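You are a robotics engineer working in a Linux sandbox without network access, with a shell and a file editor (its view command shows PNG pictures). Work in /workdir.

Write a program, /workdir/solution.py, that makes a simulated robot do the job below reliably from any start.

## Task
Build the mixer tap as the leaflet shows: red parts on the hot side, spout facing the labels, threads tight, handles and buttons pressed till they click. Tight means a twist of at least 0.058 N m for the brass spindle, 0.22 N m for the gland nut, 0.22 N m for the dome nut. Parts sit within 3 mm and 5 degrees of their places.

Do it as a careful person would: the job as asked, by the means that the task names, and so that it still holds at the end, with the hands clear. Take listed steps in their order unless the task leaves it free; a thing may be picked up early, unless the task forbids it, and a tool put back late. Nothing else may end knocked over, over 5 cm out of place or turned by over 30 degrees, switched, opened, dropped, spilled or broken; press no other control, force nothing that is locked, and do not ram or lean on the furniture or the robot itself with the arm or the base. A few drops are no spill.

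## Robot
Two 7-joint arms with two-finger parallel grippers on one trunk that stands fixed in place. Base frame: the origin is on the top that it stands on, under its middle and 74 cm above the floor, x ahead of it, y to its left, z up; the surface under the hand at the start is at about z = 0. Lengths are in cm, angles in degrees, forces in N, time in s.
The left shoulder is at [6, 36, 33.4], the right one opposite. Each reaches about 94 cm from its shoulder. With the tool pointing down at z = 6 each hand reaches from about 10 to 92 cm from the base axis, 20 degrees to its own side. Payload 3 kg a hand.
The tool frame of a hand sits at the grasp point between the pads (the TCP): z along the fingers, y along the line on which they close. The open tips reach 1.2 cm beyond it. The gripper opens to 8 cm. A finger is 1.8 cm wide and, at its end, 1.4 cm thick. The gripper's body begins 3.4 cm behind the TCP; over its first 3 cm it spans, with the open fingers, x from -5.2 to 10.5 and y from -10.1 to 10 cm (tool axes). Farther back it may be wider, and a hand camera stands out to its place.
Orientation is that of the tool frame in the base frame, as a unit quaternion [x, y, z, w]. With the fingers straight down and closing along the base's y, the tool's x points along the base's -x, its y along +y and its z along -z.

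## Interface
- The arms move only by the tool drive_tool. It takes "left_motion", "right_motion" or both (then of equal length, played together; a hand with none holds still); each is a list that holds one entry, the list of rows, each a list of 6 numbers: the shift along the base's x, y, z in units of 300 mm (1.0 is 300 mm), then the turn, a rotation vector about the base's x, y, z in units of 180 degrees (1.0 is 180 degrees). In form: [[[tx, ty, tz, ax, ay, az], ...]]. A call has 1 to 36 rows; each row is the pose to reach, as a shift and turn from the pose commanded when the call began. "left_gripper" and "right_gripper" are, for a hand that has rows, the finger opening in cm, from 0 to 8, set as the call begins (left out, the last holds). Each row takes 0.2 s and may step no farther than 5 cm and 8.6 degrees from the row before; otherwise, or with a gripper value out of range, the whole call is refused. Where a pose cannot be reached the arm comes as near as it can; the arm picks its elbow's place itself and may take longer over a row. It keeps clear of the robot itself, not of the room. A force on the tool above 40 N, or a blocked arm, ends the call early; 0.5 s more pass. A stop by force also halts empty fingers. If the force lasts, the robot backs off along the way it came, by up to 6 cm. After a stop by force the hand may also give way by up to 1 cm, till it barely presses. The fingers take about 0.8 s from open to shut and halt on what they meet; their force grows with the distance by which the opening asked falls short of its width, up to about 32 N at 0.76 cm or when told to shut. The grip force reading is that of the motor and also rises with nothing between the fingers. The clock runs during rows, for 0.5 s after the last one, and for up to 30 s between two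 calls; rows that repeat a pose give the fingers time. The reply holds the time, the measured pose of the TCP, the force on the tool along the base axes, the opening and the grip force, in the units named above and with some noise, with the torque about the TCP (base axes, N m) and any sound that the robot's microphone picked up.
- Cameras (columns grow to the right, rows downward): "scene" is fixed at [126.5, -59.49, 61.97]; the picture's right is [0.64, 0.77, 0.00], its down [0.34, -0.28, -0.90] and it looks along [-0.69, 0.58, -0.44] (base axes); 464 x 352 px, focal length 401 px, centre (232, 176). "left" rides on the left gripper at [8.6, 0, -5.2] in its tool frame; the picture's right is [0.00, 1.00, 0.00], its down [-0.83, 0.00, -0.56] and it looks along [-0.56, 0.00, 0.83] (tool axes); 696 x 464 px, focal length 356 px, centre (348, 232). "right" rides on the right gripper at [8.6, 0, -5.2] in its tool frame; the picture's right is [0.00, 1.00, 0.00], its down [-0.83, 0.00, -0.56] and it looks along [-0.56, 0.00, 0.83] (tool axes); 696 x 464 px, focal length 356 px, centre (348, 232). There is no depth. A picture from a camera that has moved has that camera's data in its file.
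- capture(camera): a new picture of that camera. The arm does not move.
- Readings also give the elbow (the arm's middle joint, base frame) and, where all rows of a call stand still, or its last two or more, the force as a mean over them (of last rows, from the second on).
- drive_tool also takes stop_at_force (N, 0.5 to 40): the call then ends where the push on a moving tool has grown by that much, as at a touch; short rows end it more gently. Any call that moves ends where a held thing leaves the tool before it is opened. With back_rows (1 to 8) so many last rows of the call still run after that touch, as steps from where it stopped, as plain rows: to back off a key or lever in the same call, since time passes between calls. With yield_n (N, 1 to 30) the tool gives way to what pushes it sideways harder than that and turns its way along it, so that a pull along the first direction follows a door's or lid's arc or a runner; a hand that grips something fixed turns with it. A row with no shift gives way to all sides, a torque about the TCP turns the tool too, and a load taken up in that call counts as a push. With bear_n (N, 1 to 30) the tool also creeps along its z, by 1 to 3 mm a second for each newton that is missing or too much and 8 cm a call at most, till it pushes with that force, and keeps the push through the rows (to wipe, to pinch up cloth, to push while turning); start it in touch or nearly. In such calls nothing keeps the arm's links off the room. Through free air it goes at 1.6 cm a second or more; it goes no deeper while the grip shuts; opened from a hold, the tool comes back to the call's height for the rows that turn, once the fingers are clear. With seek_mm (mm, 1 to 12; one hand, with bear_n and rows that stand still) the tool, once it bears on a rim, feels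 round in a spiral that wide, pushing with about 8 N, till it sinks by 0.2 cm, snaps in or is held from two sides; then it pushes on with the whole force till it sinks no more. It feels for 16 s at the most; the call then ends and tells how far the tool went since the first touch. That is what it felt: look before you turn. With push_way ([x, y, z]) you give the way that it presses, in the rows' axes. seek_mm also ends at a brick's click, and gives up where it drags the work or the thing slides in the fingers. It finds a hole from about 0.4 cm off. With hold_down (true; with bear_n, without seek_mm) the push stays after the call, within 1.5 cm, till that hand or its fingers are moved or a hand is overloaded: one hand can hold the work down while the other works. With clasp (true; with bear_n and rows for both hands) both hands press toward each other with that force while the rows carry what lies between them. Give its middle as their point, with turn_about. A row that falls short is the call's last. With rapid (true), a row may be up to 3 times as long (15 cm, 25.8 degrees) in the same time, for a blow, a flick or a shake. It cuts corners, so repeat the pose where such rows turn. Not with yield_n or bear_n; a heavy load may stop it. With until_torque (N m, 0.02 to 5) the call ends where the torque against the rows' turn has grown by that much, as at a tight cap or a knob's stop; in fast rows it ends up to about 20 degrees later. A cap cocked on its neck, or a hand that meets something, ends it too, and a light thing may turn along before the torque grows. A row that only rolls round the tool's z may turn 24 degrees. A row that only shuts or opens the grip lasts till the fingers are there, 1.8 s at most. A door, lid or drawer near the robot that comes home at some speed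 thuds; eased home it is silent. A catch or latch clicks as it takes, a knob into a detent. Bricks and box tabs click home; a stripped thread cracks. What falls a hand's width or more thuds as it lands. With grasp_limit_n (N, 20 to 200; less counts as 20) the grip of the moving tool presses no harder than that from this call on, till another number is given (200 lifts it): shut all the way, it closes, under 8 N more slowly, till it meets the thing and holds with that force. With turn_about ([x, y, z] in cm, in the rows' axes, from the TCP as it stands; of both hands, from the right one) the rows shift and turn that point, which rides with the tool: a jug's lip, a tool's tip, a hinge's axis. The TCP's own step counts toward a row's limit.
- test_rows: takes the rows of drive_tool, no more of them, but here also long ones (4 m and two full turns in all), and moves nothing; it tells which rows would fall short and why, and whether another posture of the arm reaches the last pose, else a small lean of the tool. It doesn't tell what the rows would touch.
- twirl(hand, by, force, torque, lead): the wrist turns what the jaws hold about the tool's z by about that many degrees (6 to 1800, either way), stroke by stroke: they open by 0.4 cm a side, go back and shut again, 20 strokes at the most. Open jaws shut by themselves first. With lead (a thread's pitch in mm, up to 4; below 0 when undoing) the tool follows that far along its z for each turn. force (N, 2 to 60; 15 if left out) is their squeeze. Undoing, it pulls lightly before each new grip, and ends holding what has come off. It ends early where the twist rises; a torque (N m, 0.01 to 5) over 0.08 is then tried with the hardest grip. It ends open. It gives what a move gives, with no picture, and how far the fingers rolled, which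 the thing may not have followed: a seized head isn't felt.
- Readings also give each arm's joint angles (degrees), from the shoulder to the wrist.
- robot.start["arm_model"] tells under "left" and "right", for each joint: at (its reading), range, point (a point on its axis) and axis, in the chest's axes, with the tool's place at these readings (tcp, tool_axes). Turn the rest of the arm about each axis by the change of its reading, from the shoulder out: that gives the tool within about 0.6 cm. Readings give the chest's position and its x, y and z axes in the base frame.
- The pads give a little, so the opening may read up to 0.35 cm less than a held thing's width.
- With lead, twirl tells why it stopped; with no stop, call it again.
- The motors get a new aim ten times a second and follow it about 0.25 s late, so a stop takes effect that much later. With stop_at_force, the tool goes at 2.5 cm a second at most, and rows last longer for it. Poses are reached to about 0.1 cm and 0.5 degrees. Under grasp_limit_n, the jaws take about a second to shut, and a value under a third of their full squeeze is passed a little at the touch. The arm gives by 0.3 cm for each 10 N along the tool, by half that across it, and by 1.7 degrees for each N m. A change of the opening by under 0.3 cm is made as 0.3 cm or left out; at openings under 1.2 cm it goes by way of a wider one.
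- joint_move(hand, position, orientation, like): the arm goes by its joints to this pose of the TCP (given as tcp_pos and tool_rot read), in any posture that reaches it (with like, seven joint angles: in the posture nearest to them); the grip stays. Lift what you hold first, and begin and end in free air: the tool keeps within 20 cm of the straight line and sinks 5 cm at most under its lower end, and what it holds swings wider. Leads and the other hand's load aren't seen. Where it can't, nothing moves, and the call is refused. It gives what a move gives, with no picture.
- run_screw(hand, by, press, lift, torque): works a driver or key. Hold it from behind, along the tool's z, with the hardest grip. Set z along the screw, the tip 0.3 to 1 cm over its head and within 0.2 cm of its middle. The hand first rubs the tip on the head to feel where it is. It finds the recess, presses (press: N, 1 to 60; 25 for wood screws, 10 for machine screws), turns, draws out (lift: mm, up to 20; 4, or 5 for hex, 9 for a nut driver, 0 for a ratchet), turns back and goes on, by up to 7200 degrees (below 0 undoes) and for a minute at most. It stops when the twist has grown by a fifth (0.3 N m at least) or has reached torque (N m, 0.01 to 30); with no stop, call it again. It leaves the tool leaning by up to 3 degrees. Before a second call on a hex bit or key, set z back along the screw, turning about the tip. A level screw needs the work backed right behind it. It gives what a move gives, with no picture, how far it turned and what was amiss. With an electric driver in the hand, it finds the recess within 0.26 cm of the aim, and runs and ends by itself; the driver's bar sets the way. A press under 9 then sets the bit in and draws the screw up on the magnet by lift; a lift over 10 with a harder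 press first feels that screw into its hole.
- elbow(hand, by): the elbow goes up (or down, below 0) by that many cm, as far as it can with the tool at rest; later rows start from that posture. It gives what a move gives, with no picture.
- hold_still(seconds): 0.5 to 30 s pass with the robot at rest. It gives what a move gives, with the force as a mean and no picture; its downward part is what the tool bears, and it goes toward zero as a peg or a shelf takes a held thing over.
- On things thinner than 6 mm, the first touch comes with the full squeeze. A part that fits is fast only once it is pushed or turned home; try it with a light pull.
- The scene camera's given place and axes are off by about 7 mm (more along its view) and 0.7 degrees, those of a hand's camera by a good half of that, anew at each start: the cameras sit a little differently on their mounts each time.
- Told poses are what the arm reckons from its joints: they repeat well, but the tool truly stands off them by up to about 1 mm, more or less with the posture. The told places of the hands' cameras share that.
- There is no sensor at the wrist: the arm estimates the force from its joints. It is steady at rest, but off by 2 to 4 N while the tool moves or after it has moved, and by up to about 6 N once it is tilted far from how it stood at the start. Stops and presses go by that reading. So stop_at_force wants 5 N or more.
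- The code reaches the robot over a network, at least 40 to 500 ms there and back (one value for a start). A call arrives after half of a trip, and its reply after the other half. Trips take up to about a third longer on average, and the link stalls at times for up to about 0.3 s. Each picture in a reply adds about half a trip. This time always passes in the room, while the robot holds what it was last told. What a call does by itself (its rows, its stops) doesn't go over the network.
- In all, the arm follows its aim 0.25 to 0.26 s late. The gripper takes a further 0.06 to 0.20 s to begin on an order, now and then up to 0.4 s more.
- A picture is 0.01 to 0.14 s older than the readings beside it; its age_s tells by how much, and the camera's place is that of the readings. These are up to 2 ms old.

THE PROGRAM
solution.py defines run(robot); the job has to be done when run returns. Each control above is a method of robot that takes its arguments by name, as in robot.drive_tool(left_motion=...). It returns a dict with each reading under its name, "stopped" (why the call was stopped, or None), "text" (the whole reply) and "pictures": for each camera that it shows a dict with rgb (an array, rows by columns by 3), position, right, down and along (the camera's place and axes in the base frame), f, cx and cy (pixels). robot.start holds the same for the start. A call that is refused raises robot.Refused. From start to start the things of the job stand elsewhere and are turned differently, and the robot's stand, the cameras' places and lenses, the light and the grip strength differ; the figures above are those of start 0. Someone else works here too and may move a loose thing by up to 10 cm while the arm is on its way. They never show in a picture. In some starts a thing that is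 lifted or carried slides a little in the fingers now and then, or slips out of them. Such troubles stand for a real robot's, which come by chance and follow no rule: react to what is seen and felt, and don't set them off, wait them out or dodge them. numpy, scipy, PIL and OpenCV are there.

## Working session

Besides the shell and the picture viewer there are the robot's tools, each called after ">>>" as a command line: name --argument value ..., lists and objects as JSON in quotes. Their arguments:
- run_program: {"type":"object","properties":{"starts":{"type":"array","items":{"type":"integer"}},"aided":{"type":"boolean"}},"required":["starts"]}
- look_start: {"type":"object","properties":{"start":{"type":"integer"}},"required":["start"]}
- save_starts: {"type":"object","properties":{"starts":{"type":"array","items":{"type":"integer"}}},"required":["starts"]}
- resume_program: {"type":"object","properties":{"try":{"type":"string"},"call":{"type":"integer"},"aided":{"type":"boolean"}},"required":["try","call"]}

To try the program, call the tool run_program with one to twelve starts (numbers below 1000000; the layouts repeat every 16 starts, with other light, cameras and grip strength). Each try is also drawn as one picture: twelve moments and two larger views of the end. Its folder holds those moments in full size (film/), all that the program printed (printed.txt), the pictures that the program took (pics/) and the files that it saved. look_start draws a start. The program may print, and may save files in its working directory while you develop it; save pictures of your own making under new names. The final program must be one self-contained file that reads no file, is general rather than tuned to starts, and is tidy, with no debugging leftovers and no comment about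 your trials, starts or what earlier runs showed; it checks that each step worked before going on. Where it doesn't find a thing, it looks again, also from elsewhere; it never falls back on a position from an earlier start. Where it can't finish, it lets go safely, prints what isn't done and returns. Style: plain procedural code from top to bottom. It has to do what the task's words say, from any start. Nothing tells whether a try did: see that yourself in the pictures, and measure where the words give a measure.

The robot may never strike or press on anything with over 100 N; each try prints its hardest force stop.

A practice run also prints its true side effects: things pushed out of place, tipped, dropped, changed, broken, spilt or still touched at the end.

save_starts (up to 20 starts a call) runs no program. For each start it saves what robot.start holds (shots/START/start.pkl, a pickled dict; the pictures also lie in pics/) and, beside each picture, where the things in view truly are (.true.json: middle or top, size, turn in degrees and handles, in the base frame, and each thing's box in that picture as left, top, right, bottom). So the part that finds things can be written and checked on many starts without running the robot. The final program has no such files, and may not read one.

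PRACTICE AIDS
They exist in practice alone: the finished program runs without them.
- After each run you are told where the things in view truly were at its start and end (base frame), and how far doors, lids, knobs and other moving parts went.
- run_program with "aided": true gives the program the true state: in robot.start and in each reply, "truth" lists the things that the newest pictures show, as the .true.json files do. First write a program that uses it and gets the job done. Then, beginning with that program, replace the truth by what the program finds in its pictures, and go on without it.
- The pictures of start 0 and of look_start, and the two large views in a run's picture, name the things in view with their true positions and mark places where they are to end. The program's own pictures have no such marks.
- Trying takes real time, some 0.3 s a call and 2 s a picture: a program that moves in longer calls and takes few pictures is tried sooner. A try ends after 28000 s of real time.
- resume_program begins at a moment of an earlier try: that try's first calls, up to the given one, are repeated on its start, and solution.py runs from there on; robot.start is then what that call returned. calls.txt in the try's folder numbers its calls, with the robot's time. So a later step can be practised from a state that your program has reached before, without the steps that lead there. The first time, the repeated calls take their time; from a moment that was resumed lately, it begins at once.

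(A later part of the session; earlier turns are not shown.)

```bash
cd /workdir; cat runs/027_*/log.txt | grep '^A' | sort | cut -c1-120; for r in runs/027_*; do echo $r; grep -v '^A' $r/log.txt | cut -c1-120; done
```

```text
A z 2.20 w 3.20: g0 3.48/14N L g1 3.12/1.8N g2 0.00 below 1.97 tilt 0 [-0.02, 0.  ]
A z 2.20 w 3.20: g0 3.48/15N L g1 3.02/1.2N g2 1.86 below 0.77 tilt 1 [ 0.05,-0.01]
A z 2.20 w 3.20: g0 3.48/19N L g1 3.09/0.0N g2 0.03 below 1.96 tilt 0 [-0.01,-0.03]
A z 2.20 w 3.20: g0 3.50/14N L g1 3.12/0.8N g2 1.75 below 0.92 tilt 5 [-0.13, 0.02]
A z 2.20 w 3.20: g0 3.54/11N L g1 3.16/0.5N g2 1.87 below 0.66 tilt 5 [0.07,0.06]
A z 2.20 w 3.20: g0 3.55/12N L g1 3.17/1.4N g2 1.89 below 0.81 tilt 2 [0.02,0.05]
A z 2.20 w 3.30: g0 3.48/11N L g1 3.21/1.3N g2 1.86 below 1.30 tilt 1 [0.12,0.04]
A z 2.20 w 3.30: g0 3.48/12N L g1 3.15/1.6N g2 1.76 below 1.23 tilt 2 [-0.18, 0.02]
A z 2.20 w 3.30: g0 3.48/13N L g1 3.11/0.1N g2 0.00 below 1.96 tilt 0 [0.05,0.02]
A z 2.20 w 3.30: g0 3.48/8N - g1 3.30/1.2N g2 0.00 below 1.95 tilt 0 [-0.02, 0.01]
A z 2.20 w 3.30: g0 3.48/9N L g1 3.22/1.5N g2 1.83 below 1.31 tilt 1 [-0.05,-0.04]
A z 2.20 w 3.30: g0 3.50/11N L g1 3.23/1.1N g2 1.75 below 1.00 tilt 2 [0.06,0.03]
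A z 2.20 w 3.30: g0 3.50/5N L g1 3.26/0.1N g2 0.00 below 1.99 tilt 0 [-0.11, 0.07]
A z 2.20 w 3.30: g0 3.50/6N - g1 3.40/3.4N g2 1.80 below 0.88 tilt 0 [0.  ,0.06]
A z 2.20 w 3.30: g0 3.50/7N L g1 3.30/1.0N g2 0.58 below 1.75 tilt 9 [ 0.05,-0.14]
A z 2.20 w 3.30: g0 3.50/8N L g1 3.31/1.1N g2 1.71 below 1.42 tilt 0 [ 0.04,-0.08]
A z 2.20 w 3.30: g0 3.53/13N L g1 3.40/0.1N g2 0.00 below 1.98 tilt 0 [-0.05,-0.03]
A z 2.20 w 3.30: g0 3.54/8N L g1 3.30/0.4N g2 1.84 below 0.98 tilt 2 [0.07,0.04]
A z 2.20 w 3.30: g0 3.57/9N L g1 3.28/1.1N g2 1.87 below 0.81 tilt 2 [-0.04,-0.05]
A z 2.20 w 3.40: g0 3.55/10N L g1 3.29/0.5N g2 0.66 below 1.79 tilt 12 [-0.67,-0.06]
A z 2.20 w 3.40: g0 3.56/9N L g1 3.29/0.5N g2 1.78 below 0.91 tilt 3 [0.05,0.03]
A z 2.20 w 3.40: g0 3.57/0N - g1 3.57/0.0N g2 0.00 below 2.01 tilt 0 [0.06,0.  ]
A z 2.20 w 3.40: g0 3.57/5N - g1 3.44/0.1N g2 1.05 below 2.00 tilt 0 [ 0.  ,-0.03]
A z 2.20 w 3.40: g0 3.57/6N L g1 3.43/1.4N g2 0.00 below 1.95 tilt 0 [0.05,0.05]
A z 2.20 w 3.40: g0 3.57/9N L g1 3.31/1.5N g2 0.00 below 1.93 tilt 0 [ 0.  ,-0.05]
A z 2.20 w 3.40: g0 3.57/9N L g1 3.34/0.6N g2 0.00 below 1.96 tilt 0 [-0.06,-0.08]
A z 2.45 w 3.20: g0 3.45/14N L g1 3.04/1.2N g2 1.86 below 0.91 tilt 2 [-0.16, 0.  ]
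A z 2.45 w 3.20: g0 3.50/16N L g1 3.08/1.0N g2 1.75 below 1.14 tilt 2 [-0.05, 0.  ]
A z 2.45 w 3.20: g0 3.51/17N L g1 3.22/0.0N g2 0.00 below 2.21 tilt 0 [ 0.03,-0.02]
A z 2.45 w 3.20: g0 3.51/17N LL g1 3.18/0.1N g2 0.00 below 2.23 tilt 0 [-0.02, 0.  ]
A z 2.45 w 3.20: g0 3.53/11N L g1 3.19/1.0N g2 1.83 below 1.18 tilt 1 [0.06,0.  ]
A z 2.45 w 3.20: g0 3.54/11N L g1 3.20/1.1N g2 0.34 below 2.19 tilt 0 [-0.02, 0.01]
A z 2.45 w 3.30: g0 3.48/6N - g1 3.33/0.9N g2 1.80 below 1.26 tilt 2 [-0.13, 0.04]
A z 2.45 w 3.30: g0 3.48/9N L g1 3.22/0.9N g2 0.00 below 2.21 tilt 0 [0.05,0.02]
A z 2.45 w 3.30: g0 3.52/15N L g1 3.41/0.0N g2 0.00 below 2.23 tilt 0 [0.  ,0.01]
A z 2.45 w 3.30: g0 3.53/10N L g1 3.27/0.6N g2 0.00 below 2.15 tilt 5 [-0.12,-0.02]
A z 2.45 w 3.30: g0 3.54/6N L g1 3.30/0.0N g2 0.00 below 2.24 tilt 0 [ 0.13,-0.05]
A z 2.45 w 3.30: g0 3.55/9N L g1 3.30/0.9N g2 0.00 below 2.25 tilt 0 [0.06,0.01]
A z 2.45 w 3.40: g0 3.48/14N L g1 3.39/0.1N g2 0.00 below 2.22 tilt 0 [ 0.14,-0.02]
A z 2.45 w 3.40: g0 3.48/4N L g1 3.42/1.8N g2 0.00 below 2.20 tilt 0 [-0.06,-0.01]
A z 2.45 w 3.40: g0 3.50/7N L g1 3.42/2.9N g2 0.80 below 2.27 tilt 0 [0.06,0.  ]
A z 2.45 w 3.40: g0 3.54/4N L g1 3.37/0.1N g2 0.00 below 2.19 tilt 0 [0.15,0.05]
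A z 2.45 w 3.40: g0 3.55/9N L g1 3.30/0.2N g2 1.76 below 1.27 tilt 1 [ 0.03,-0.02]
A z 2.45 w 3.40: g0 3.56/9N L g1 3.30/0.4N g2 0.30 below 2.15 tilt 17 [0.39,0.35]
A z 2.45 w 3.40: g0 3.57/6N L g1 3.40/0.8N g2 0.00 below 2.22 tilt 0 [-0.01, 0.04]
runs/027_start64
R m2 off [ 0.28, 0.14,-0.  ] touch 11.94 below 0.94 -> z 10.00 tilt 62 [-0.7, 0.3]
runs/027_start65
off the stand [ 66.2,-35.3,  2.1]
runs/027_start66
R m1 off [ 0.14, 0.28,-0.  ] touch 12.33 below 1.33 -> z 10.10 tilt 46 [-0.4, 0.2]
runs/027_start70
R m1 off [ 0.07, 0.07,-0.  ] touch 11.90 below 0.90 -> z 10.10 tilt 46 [-0.4, 0.2]
runs/027_start75
off the stand [ 67.7,-34.4,  2.1]
runs/027_start76
R m0 off [-0.28, 0.  ,-0.  ] touch 12.33 below 1.23 -> z 10.10 tilt 38 [0.2,0.2]
runs/027_start78
R m2 off [ 0.07, 0.07,-0.  ] touch 11.20 below 0.10 -> z 9.60 tilt 16 [-0.2, 0.2]
lost
runs/027_start79
R m2 off [-0.28,-0.14,-0.  ] touch 12.36 below 1.36 -> z 10.10 tilt 58 [ 0.6,-0.3]
```

```bash
cd /workdir; ls; wc -l src/*.py; cat build.sh; cat src/a_head.py src/b_motion.py
```

```text
__pycache__
build.sh
dev
pics
runs
shots
solution.py
src
start0
v
  100 src/a_head.py
  166 src/b_motion.py
  253 src/c_vision.py
  207 src/d_scene.py
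  165 src/e_clear.py
  116 src/f_look.py
  211 src/g_handle.py
  297 src/h_steps.py
 1515 total
#!/bin/sh
# usage: build.sh [extra files appended after the program]
cd /workdir && cat src/[a-z]_*.py "$@" > solution.py && python -m py_compile solution.py && wc -l solution.py
"""Builds the mixer tap: finds the parts with the hand cameras and fits them in the leaflet's order.

Lengths are in cm, angles in degrees, forces in N. A pose is a position p and a rotation matrix R.
A part's p is the middle of its foot, and the last column of its R points from the foot to the top.
"""
import itertools

import cv2
import numpy as np
from scipy.optimize import least_squares
from scipy.spatial.transform import Rotation

UP = np.array([0.0, 0.0, 1.0])
SIDE = {"left": 1, "right": -1}
OTHER = {"left": "right", "right": "left"}
SHOULDER = np.array([6.0, 36.0])
WRIST_MIDDLE = -52
TIP = 1.2
PATIENCE = 900  # seconds for one step with all its repeats

# The hand camera in the tool frame.
MOUNT = np.array([8.635, 0.0, -5.205])
MOUNT_AXES = Rotation.from_euler("zy", [90, -34.22], degrees=True).as_matrix()

# Heights of what things rest on, and the places on the tap body: its x axis points to the labels.
TABLE, MAT, BOARD, BAR, COLLAR, RIM, POST = 0.0, 0.9, 2.3, 4.9, 5.7, 7.9, 10.8
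SITES = {"hot": np.array([0, -10.15, 0]), "cold": np.array([0, 10.15, 0]), "post": np.zeros(3)}

# The fittings of the mat, from the tap body: pegs as (x, y, radius, top), and a flat pad as (xs, ys, top).
PEGS = [(16.6, -7.0, 1.05, 3.1), (-6.4, 21.0, 0.3, 2.2), (-6.4, -21.0, 0.3, 2.2)]
PAD = ((15.0, 18.2), (4.95, 8.55), 1.55)

# For each kind of part:
#   outline  its cross-section as (radius, height) corners, clockwise
#   grip     the height of the TCP over its foot     width    what the jaws read on it
#   entered  its foot is lower once it has found its way in
#   seat     the height of its foot when it is fitted
#   probe    the jaws' opening for feeling its top
#   clear    how well its edges show in a good picture
#   perch    how high over the mat a ring rests on its stand
#   squashed what the jaws read on a rubber ring that has nothing inside it
#   thread   the lead in mm, the turns, and the torques in N m to run it down and to tighten it
VALVE = dict(outline=[(0, 3.2), (0.25, 3.2), (0.25, 0.58), (0.6, 0.58), (0.6, 0.48), (0.94, 0.48), (0.94, 0), (0, 0)],
             grip=3.55, width=0.46, squeeze=20, entered=7.0, seat=5.5, probe=0, clear=0.67)
BUTTON = dict(outline=[(0, 1.55), (0.44, 1.51), (0.76, 1.42), (1.09, 1.28), (1.09, 0.55), (0.66, 0.55), (0.66, 0),
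                       (0, 0)],
              grip=1.85, width=2.1, squeeze=200, entered=13.4, seat=12.73, probe=0, clear=0.75)
KINDS = {
    "seal": dict(outline=[(1.15, 0.5), (1.78, 0.5), (1.78, 0), (1.15, 0)], colour="grey",
                 grip=0.5, width=3.5, squeeze=20, entered=10.7, seat=5.7, probe=2.5, clear=0.87, perch=1.05,
                 squashed=1.7),
    "handle": dict(outline=[(0.72, 3.4), (1.78, 3.4), (2.3, 2.8), (2.3, 0.85), (1.55, 0), (0.72, 0)], colour="grey",
                   grip=2.3, width=4.7, squeeze=200, entered=11.3, seat=9.9, probe=1.6, clear=0.56),
    "gland nut": dict(outline=[(0.65, 2.2), (1.4, 2.2), (1.82, 1.87), (1.82, 0), (1.36, 0), (1.36, 1.8), (0.65, 1.8)],
                      colour="grey", grip=1.9, width=3.6, squeeze=200, entered=7.75, seat=7.0, probe=1.6,
                      clear=0.6, thread=(1.7, 3.0, 0.26, 0.32)),
    "spout": dict(outline=[(1.12, 3.75), (1.77, 3.75), (1.77, 0), (1.12, 0)], colour="grey",
                  grip=4.1, width=3.49, squeeze=200, entered=6.6, seat=6.2, probe=2.4, clear=0.5),
    "dome nut": dict(outline=[(0, 2.0), (0.6, 1.93), (1.1, 1.72), (1.5, 1.4), (1.76, 1.1), (1.76, 0), (0.7, 0),
                              (0.7, 1.2), (0, 1.2)],
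                     colour="grey", grip=1.35, width=3.5, squeeze=200, entered=11.0, seat=9.9, probe=0,
                     clear=0.55, thread=(1.5, 5.6, 0.26, 0.32)),
    "spindle": dict(outline=[(0, 5.8), (0.49, 5.8), (0.49, 4.7), (0.55, 4.7), (0.55, 1.55), (0.92, 1.55), (0.92, 0),
                             (0, 0)],
                    colour="brass", grip=5.2, width=1.09, squeeze=200, entered=7.5, seat=6.2, probe=0,
                    clear=0.6, thread=(3.0, 2.9, 0.075, 0.09)),
    "washer": dict(outline=[(0.65, 0.2), (1.22, 0.2), (1.22, 0), (0.65, 0)], colour="brass",
                   grip=0.6, width=2.39, squeeze=20, entered=11.4, seat=7.9, probe=1.4, clear=0.72, perch=1.2),
    "packing": dict(outline=[(0.64, 0.8), (0.85, 0.8), (1.18, 0.15), (1.18, 0), (0.64, 0)], colour="black",
                    grip=0.7, width=2.29, squeeze=20, entered=11.4, seat=8.1, probe=1.3, clear=0.8, perch=1.0,
                    squashed=1.1),
    "red valve": dict(VALVE, colour="red"),
    "black valve": dict(VALVE, colour="black"),
    "red button": dict(BUTTON, colour="red"),
    "blue button": dict(BUTTON, colour="blue"),
}
MAT_COLOUR = np.array([0.82, 1.0, 0.88])
COLOURS = ["other", "red", "blue", "brass", "black", "grey"]

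# The leaflet's order.
STEPS = [("red valve", "hot"), ("black valve", "cold"), ("spindle", "hot"), ("spindle", "cold"),
         ("washer", "hot"), ("washer", "cold"), ("packing", "hot"), ("packing", "cold"),
         ("gland nut", "hot"), ("gland nut", "cold"), ("seal", "post"), ("spout", "post"), ("dome nut", "post"),
         ("handle", "hot"), ("handle", "cold"), ("red button", "hot"), ("blue button", "cold")]

# Each sweep over the table is shifted by another of these.
SWEEPS = itertools.cycle([(0, 0), (-2, 6), (-1, -5)])

now = {}      # the latest readings
aim = {}      # hand: the pose last commanded
tints = {}    # hand: the gains that take the colour cast out of its pictures
mounts = {}   # hand: the measured turn and shift of its camera on the mount
body = {}     # hand: the pose of the tap body as this hand sees it
leaflet = {}  # the middle of its foot and the way it faces
parts = []    # the parts found so far: kind, pose and state (loose, felt at its site, fitted, or a hand)
bumps = []    # places where the fingertips met something that was not on the map
stands = []   # the tops of the pins that rings were taken from
heard = []    # the replies that told of a click


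# ---------------------------------------------------------------- moving

class Trouble(Exception):
    """A step did not work out."""


def unit(v):
    v = np.asarray(v, float)
    return v / (np.linalg.norm(v, axis=-1, keepdims=True) + 1e-12)


def turn(axis, degrees):
    return Rotation.from_rotvec(unit(axis) * degrees, degrees=True).as_matrix()


def angle(a, b):
    return np.degrees(np.arccos(np.clip(unit(a) @ unit(b), -1, 1)))


def heading(v):
    return np.degrees(np.arctan2(v[1], v[0]))


def wrap(degrees):
    return (degrees + 180) % 360 - 180


def swing(a, b):
    """The shortest rotation that takes direction a to direction b."""
    axis = np.cross(a, b)
    return turn(axis if np.linalg.norm(axis) > 1e-9 else [1, 0, 0], angle(a, b))


def down(yaw=0.0, lean=0.0):
    """Fingers down, camera looking toward yaw; a positive lean raises the camera's side."""
    return turn(UP, yaw) @ turn([0, 1, 0], lean + 180)


def tcp(hand):
    return np.array(now[hand + "_tcp_pos"], float)


def tool(hand):
    return Rotation.from_quat(now[hand + "_tool_rot"]).as_matrix()


def gap(hand):
    return now[hand + "_finger_gap"]


def note(reply):
    now.clear()
    now.update(reply)
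    if "snap" in reply["text"] or "click" in reply["text"]:
        heard.append(reply["t"])
    return reply


def resync(hand):
    aim[hand] = (tcp(hand), tool(hand))


def wrist_angle(hand, p, R):
    """Roughly what the last joint reads at this pose, on the branch in the middle of its range."""
    flat = swing(R[:, 2], -UP) @ R
    side = SIDE[hand]
    reach = heading(p[:2] - SHOULDER * [1, side])
    return wrap(side * (heading(-flat[:, 0]) - reach) - WRIST_MIDDLE) + WRIST_MIDDLE


def path(hand, start, goal, step):
    """Poses a row apart from start to goal; the wrist rolls the way that its range allows."""
    (p0, R0), (p1, R1) = start, goal
    flat0, flat1 = swing(R0[:, 2], -UP) @ R0, swing(R1[:, 2], -UP) @ R1
    roll = wrap(heading(flat1[:, 0]) - heading(flat0[:, 0]))
    side = SIDE[hand]
    sweep = wrap(heading(p1[:2] - SHOULDER * [1, side]) - heading(p0[:2] - SHOULDER * [1, side]))
    reading = now[hand + "_joint angles"][6]
    wanted = side * (wrist_angle(hand, p1, R1) - reading - wrap(wrist_angle(hand, p0, R0) - reading)) + sweep
    if abs(roll) > 20:
        roll += 360 * round((wanted - roll) / 360)
    lean = angle(R0[:, 2], R1[:, 2])
    count = int(max(1, np.ceil(np.linalg.norm(p1 - p0) / step), np.ceil(np.hypot(roll, lean) / 8.0)))
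    while True:
        poses = [(p0 + (p1 - p0) * s, swing(-UP, R0[:, 2] * (1 - s) + R1[:, 2] * s) @ turn(UP, roll * s) @ flat0)
                 for s in np.arange(count + 1) / count]
        steps = [Rotation.from_matrix(a[1] @ b[1].T).magnitude() for a, b in zip(poses, poses[1:])]
        if np.degrees(max(steps)) < 8.5:
            return poses[1:]
        count += 1


def play(robot, poses, grips=None, **options):
    """Plays rows of poses ({hand: [(position, rotation)]}); False if that ended early."""
    count = max(len(rows) for rows in poses.values())
    poses = {hand: rows + rows[-1:] * (count - len(rows)) for hand, rows in poses.items()}
    for first in range(0, count, 20):
        call = dict(options)
        for hand, rows in poses.items():
            p0, R0 = aim[hand]
            call[hand + "_motion"] = [[
                [*((p - p0) / 30), *(Rotation.from_matrix(R @ R0.T).as_rotvec() / np.pi)]
                for p, R in rows[first:first + 20]]]
            if grips and grips.get(hand) is not None:
                call[hand + "_gripper"] = float(np.clip(grips[hand], 0, 8))
        reply = note(robot.drive_tool(**call))
        done = not reply["stopped"] and "out of reach" not in reply["text"]
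        for hand, rows in poses.items():
            p, R = rows[first:first + 20][-1]
            if not done or "bear_n" in options:
                way = unit(p - aim[hand][0]) if np.linalg.norm(p - aim[hand][0]) > 1e-6 else R[:, 2]
                p = p + way * ((tcp(hand) - p) @ way)
            lag, twist = tcp(hand) - p, Rotation.from_matrix(tool(hand) @ R.T).as_rotvec()
            if done and np.linalg.norm(now[hand + "_force"]) > 7:
                aim[hand] = (p, R)
            elif np.linalg.norm(lag) > 0.3 or np.linalg.norm(twist) > 0.02:
                resync(hand)
            else:
                aim[hand] = (p + 0.2 * lag, Rotation.from_rotvec(0.2 * twist).as_matrix() @ R)
        if not done:
            return False
    return True


def route(hand, goals, step=4.8):
    poses = [aim[hand]]
    for p, R in goals:
        poses += path(hand, poses[-1], (np.asarray(p, float), poses[-1][1] if R is None else R), step)
    return poses[1:]


def move(robot, hand, p, R=None, grip=None, step=4.8, **options):
    return play(robot, {hand: route(hand, [(p, R)], step)}, {hand: grip}, **options)


def shift(robot, hand, by, grip=None, step=4.8, **options):
    return move(robot, hand, aim[hand][0] + by, None, grip, step, **options)


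def jaws(robot, hand, opening, force=200):
    play(robot, {hand: [aim[hand]]}, {hand: opening}, grasp_limit_n=force)
    return gap(hand)



def advance(robot, hand, p, step=0.25, force=6):
    """Moves on to p till something firmly stops the hand; gives the distance left."""
    for _ in range(4):
        start = tcp(hand)
        if move(robot, hand, p, step=step, stop_at_force=force) or np.linalg.norm(tcp(hand) - start) < 0.12:
            break
    return np.linalg.norm(tcp(hand) - p)


def lift(robot, hand, by):
    """Raises the hand gently; False if something holds it back."""
    goal = aim[hand][0] + by
    for _ in range(4):
        if move(robot, hand, goal, step=0.4, stop_at_force=10):
            return True
        if "left the tool" not in str(now["stopped"]):
            break
    move(robot, hand, goal - by, step=0.4, stop_at_force=15)
    return False
```

```bash
cd /workdir; cat src/c_vision.py
```

```text
# ---------------------------------------------------------------- shapes

def solid(outline, origin=(0, 0, 0), frame=np.eye(3), rims=True):
    """A solid of revolution, with the points on its rims and faces that pictures are compared at."""
    corners = np.array(outline, float)
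    sides = np.roll(corners, -1, 0) - corners
    normals = unit(sides[:, ::-1] * [-1, 1])
    rim, face = [np.zeros((0, 13))], []
    for (r, h), side, normal, before in zip(corners, sides, normals, np.roll(normals, 1, 0)):
        if rims and r > 0 and before[0] * normal[1] - before[1] * normal[0] < 0:
            a = np.linspace(0, 360, int(60 * r), endpoint=False)
            rim.append(np.c_[ring(r, h, a), ring(1, 0, a + 90), ring(*normal, a), ring(*before, a),
                             np.full(len(a), normal @ before < 0.85)])
        a = np.arange(0, 360, 30)
        middle = (r, h) + side / 2
        face.append(np.c_[ring(*middle, a), ring(*normal, a) * middle[0] * np.linalg.norm(side)])
    section = cv2.fillPoly(np.zeros((600, 150), np.uint8), [np.int32(np.round(corners * 50))], 1)
    section = cv2.erode(section, np.ones((3, 3)))
    section[[0, -1]] = 0
    return dict(corners=corners, sides=sides, rim=np.vstack(rim), face=np.vstack(face), section=section,
                origin=np.array(origin, float), frame=frame)


def ring(r, h, degrees):
    a = np.radians(degrees)
    return np.c_[r * np.cos(a), r * np.sin(a), h + 0 * a]


def unhidden(piece, points, eye):
    rays = points[:, None] + unit(eye - points)[:, None] * np.arange(0.08, 4.5, 0.08)[:, None]
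    r = np.minimum(np.hypot(rays[..., 0], rays[..., 1]) * 50 + 0.5, 149).astype(int)
    return ~piece["section"][np.clip(rays[..., 2] * 50 + 0.5, 0, 599).astype(int), r].any(1)


def contour(shape, eye):
    """Points and tangents of the edges that show from the eye, in the shape's own frame."""
    found = []
    for piece in shape:
        e = (eye - piece["origin"]) @ piece["frame"]
        rim = piece["rim"]
        rays = e - rim[:, :3]
        grazing = (rays * rim[:, 6:9]).sum(1) * (rays * rim[:, 9:12]).sum(1) < 0
        rows = [rim[grazing | (rim[:, 12] > 0), :6]]
        for (r, h), (dr, dh) in zip(piece["corners"], piece["sides"]):
            cosine = (r + dr / dh * (e[2] - h)) / np.hypot(e[0], e[1]) if dh < -0.25 else 1
            if abs(cosine) < 1:
                s = np.arange(0.05, -dh, 0.1) / -dh
                for sign in (1, -1):
                    a = heading(e) + sign * np.degrees(np.arccos(cosine)) + 0 * s
                    rows.append(np.c_[ring(r + dr * s, h + dh * s, a), unit(ring(dr, dh, a))])
        rows = np.vstack(rows)
        rows = rows[unhidden(piece, rows[:, :3], e)]
        found.append(np.c_[rows[:, :3] @ piece["frame"].T + piece["origin"], rows[:, 3:] @ piece["frame"].T])
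    found = np.vstack(found)
    return found[:, :3], found[:, 3:]


def surface(shape, eye):
    """Points on the shape's faces that show from the eye, with their apparent areas."""
    found = []
    for piece in shape:
        e, face = (eye - piece["origin"]) @ piece["frame"], piece["face"]
        area = (unit(e - face[:, :3]) * face[:, 3:]).sum(1)
        keep = (area > 0) & unhidden(piece, face[:, :3], e)
        found.append(np.c_[face[keep, :3] @ piece["frame"].T + piece["origin"], area[keep]])
    found = np.vstack(found)
    return found[:, :3], found[:, 3]


def add_shapes():
    for kind in KINDS.values():
        kind["shape"] = [solid(kind["outline"])]
        kind["radius"], kind["height"] = np.max(kind["outline"], 0)
    tube = [(0, 8.8)] + [(0.77, h) for h in np.linspace(8.8, 0, 5)] + [(0, 0)]
    outlet = [(0.8, 1.35), (1.05, 1.35), (1.05, 0), (0.8, 0)]
    KINDS["spout"]["shape"] += [solid(tube, (2.4, 0, 1.72), turn([0, 1, 0], 80), False), solid(outlet, (13.5, 0, 0.7))]


def body_shape():
    bore = [(1.05, 1.3), (1.36, 1.3), (1.36, 0), (1.05, 0)]
    post = [(0, 5.1), (0.69, 5.1), (0.69, 3.85), (1.08, 3.85), (1.08, 0), (0, 0)]
    return [solid(bore, SITES[site] + UP * 6.5) for site in ("hot", "cold")] + [solid(post, UP * 5.6)]


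# ---------------------------------------------------------------- pictures

def edge_map(rgb, blur):
    """The direction of the edge at each pixel, as a double angle, with a length of up to 1."""
    soft = cv2.GaussianBlur(rgb, (0, 0), blur)
    light = cv2.GaussianBlur(rgb.mean(2), (0, 0), 4 * blur)[..., None] + 25
    gx, gy = (cv2.Sobel(soft, cv2.CV_32F, *d, scale=blur / 8) / light for d in ((1, 0), (0, 1)))
    xx, xy, yy = (gx * gx).sum(2), (gx * gy).sum(2), (gy * gy).sum(2)
    return np.dstack([xx - yy, 2 * xy]) / (xx + yy + 0.06 ** 2)[..., None]


def colour_map(rgb):
    """The index in COLOURS of each pixel."""
    hue, saturation, value = cv2.split(cv2.cvtColor(cv2.GaussianBlur(rgb, (0, 0), 0.8), cv2.COLOR_RGB2HSV))
    around = cv2.blur(value, (71, 71))
    green = (hue > 80) & (hue < 190) & (saturation > 0.1)
    glaring = (abs(hue - 57) < 11) & (saturation > 0.2) & (value > 1.1 * around)
    tests = [(abs(wrap(hue + 4)) < 13) & (saturation > 0.35) & (value > 30),
             (abs(hue - 217) < 22) & (saturation > 0.35) & (value > 30),
             (abs(hue - 45) < 13) & (saturation > 0.55) & (value > 0.4 * around) | glaring,
             (value < 0.45 * around) & ~(green & (saturation > 0.3) & (value > 20)),
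             (saturation < 0.3) & ~green | (abs(hue - 47) < 13) & (saturation < 0.45)]
    return np.select(tests, [1, 2, 3, 4, 5]).astype(np.uint8)


def paint(view):
    """Sets the view's balanced colours; a channel that the camera has clipped counts as the brightest."""
    rgb = np.float32(view["raw"] * tints[view["hand"]])
    rgb = np.where(view["raw"] > 250, rgb.max(2, keepdims=True), rgb)
    view.update(rgb=rgb, colours=colour_map(rgb))


def balance(views):
    """Measures a camera's colour cast on the strip of mat before the tap, and takes it out."""
    seen = []
    for view in views:
        pixels = project(view, grid(6, 0.5, [MAT]) * [1, 5, 1] + [64, -6, 0])[None]
        seen.append(sample(view["raw"], pixels)[sample(view["free"], pixels) > 0] + 1)
    seen = np.vstack(seen)
    tints[views[0]["hand"]] = MAT_COLOUR / np.median(seen / seen[:, 1:2], 0)
    for view in views:
        paint(view)


def view_of(hand, picture, distance):
    """Prepares a picture of things that lie about that far from the camera."""
    axes = Rotation.from_matrix(np.c_[picture["right"], picture["down"], picture["along"]]).as_matrix()
    R, rgb = axes @ MOUNT_AXES.T, np.float32(picture["rgb"])
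    view = dict(hand=hand, p=tcp(hand), R=R, f=picture["f"], raw=rgb,
                centre=np.array([picture["cx"], picture["cy"]]) - 0.5, free=np.zeros(rgb.shape[:2], np.uint8),
                edges=edge_map(rgb, 1.0), broad=edge_map(rgb, 0.12 * picture["f"] / distance))
    paint(view)
    view["free"][3:-3, 3:-3] = 1
    for side in (1, -1):
        finger = np.array([(x, side * (gap(hand) / 2 + y), z) for x in (-1.0, 1.0)
                           for y, z in ((-0.05, 1.3), (1.5, 1.3), (-0.05, -1), (0.4, -3.4), (3, -3.4))])
        cv2.fillConvexPoly(view["free"], cv2.convexHull(np.int32(project(view, finger @ R.T + view["p"]))), 0)
    return view


def look(robot, hand, distance):
    return view_of(hand, robot.capture(camera=hand)["pictures"][hand], distance)


def eye_of(view):
    return view["p"] + view["R"] @ (MOUNT + mounts[view["hand"]][3:])


def project(view, points):
    roll = Rotation.from_rotvec(mounts[view["hand"]][:3], degrees=True).as_matrix()
    q = (points - eye_of(view)) @ (view["R"] @ MOUNT_AXES @ roll)
    return q[..., :2] / np.maximum(q[..., 2:], 0.5) * view["f"] + view["centre"]


def sample(image, pixels):
    mode = cv2.INTER_NEAREST if image.dtype == np.uint8 else cv2.INTER_LINEAR
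    return cv2.remap(image, np.float32(pixels), None, mode)


def seen_contour(view, shape, p, R, thin=1):
    """The contour's points in the shape's frame, their pixels and the normals there."""
    points, tangents = (a[::thin] for a in contour(shape, (eye_of(view) - p) @ R))
    pixels = project(view, points @ R.T + p)
    along = unit(project(view, (points + 0.01 * tangents) @ R.T + p) - pixels)
    return points, pixels, along[:, ::-1] * [1, -1]


def showing(views, p, count=4):
    """The views that show this place best."""
    views = [v for v in views if sample(v["free"], project(v, p[None, None]))[0, 0]]
    return sorted(views, key=lambda v: np.linalg.norm(project(v, p) - v["centre"]))[:count]


# ---------------------------------------------------------------- matching shapes to pictures

def match(views, shape, colour, p, R, shifts=None):
    """How well edges and colour agree with the shape at this pose (0 to 1 each), or at each shift from it."""
    edges, thin = ("edges", 1) if shifts is None else ("broad", 3)
    shifts = np.zeros((1, 3)) if shifts is None else shifts
    sums = np.zeros((4, len(shifts)))
    for view in views:
        points, _, normals = seen_contour(view, shape, p, R, thin)
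        pixels = project(view, points @ R.T + p + shifts[:, None])
        free = sample(view["free"], pixels)
        double = np.c_[normals[:, 0] ** 2 - normals[:, 1] ** 2, 2 * normals[:, 0] * normals[:, 1]]
        sums[0] += (np.einsum("snk,nk->sn", sample(view[edges], pixels), double) * free).mean(1)
        sums[1] += free.mean(1)
        if colour:
            points, area = surface(shape, (eye_of(view) - p) @ R)
            pixels = project(view, points @ R.T + p + shifts[:, None])
            weight = sample(view["free"], pixels) * area / area.sum()
            sums[2] += (weight * (sample(view["colours"], pixels) == COLOURS.index(colour))).sum(1)
            sums[3] += weight.sum(1)
    hidden = 0.4 * (len(views) - sums[1])
    return (sums[0] + 0.15 * hidden) / (sums[1] + hidden), sums[2] / np.maximum(sums[3], 0.6)


def grid(reach, pitch, heights):
    steps = np.arange(-reach, reach + 0.01, pitch)
    return np.stack(np.meshgrid(steps, steps, heights), -1).reshape(-1, 3)


def nearest_edges(view, pixels, normals, reach):
    """The edge found within reach pixels along each normal, and how clear it is."""
    steps = np.arange(-reach - 1, reach + 1.01, 0.5)
    line = sample(view["rgb"], pixels[:, None] + normals[:, None] * steps[:, None])
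    slope = np.linalg.norm(line[:, 2:] - line[:, :-2], axis=2) / (line.mean((1, 2))[:, None] + 25)
    slope = cv2.GaussianBlur(slope, (5, 1), 1.0)
    before, here, after, steps = slope[:, :-2], slope[:, 1:-1], slope[:, 2:], steps[2:-2]
    merit = (here >= before) * (here > after) * np.minimum(here, 0.4) * np.exp(-1.5 * (steps / reach) ** 2)
    best = np.arange(len(pixels)), merit.argmax(1)
    bend = np.minimum(before - 2 * here + after, -1e-6)
    offset = steps[best[1]] + 0.25 * np.clip((before - after) / bend, -1, 1)[best]
    clear = np.clip((here[best] - 0.04) / 0.15, 0, 1) * (merit[best] > 0) * sample(view["free"], pixels[None])[0]
    return pixels + normals * offset[:, None], clear


def fit(views, shape, p, R, doubt, pivot, reaches=(6, 4, 3, 2), axes=np.eye(3)):
    """Moves a pose till its contours lie on the edges in the views.

    doubt: how far it may shift along and turn about the axes; six more numbers free the camera's mount too.
    """
    doubt = np.array(doubt, float)
    hand = views[0]["hand"]
    mount = mounts[hand].copy()

    def pose(x):
        x = x * doubt
        if len(x) > 6:
            mounts[hand] = mount + x[6:]
        spin = Rotation.from_rotvec(axes @ x[3:6], degrees=True).as_matrix()
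        return pivot + spin @ (p - pivot) + axes @ x[:3], spin @ R

    def misfit(x, marks):
        q, Q = pose(x)
        gaps = [clear * ((project(view, points @ Q.T + q) - edge) * normals).sum(1)
                for view, points, normals, edge, clear in marks]
        return np.concatenate(gaps + [x])

    x = np.zeros(len(doubt))
    for reach in reaches:
        marks = []
        for view in views:
            points, pixels, normals = seen_contour(view, shape, *pose(x))
            marks.append((view, points, normals, *nearest_edges(view, pixels, normals, reach)))
        x = least_squares(misfit, x, args=(marks,), loss="cauchy", f_scale=reach / 4, max_nfev=8).x
    return pose(x)
```

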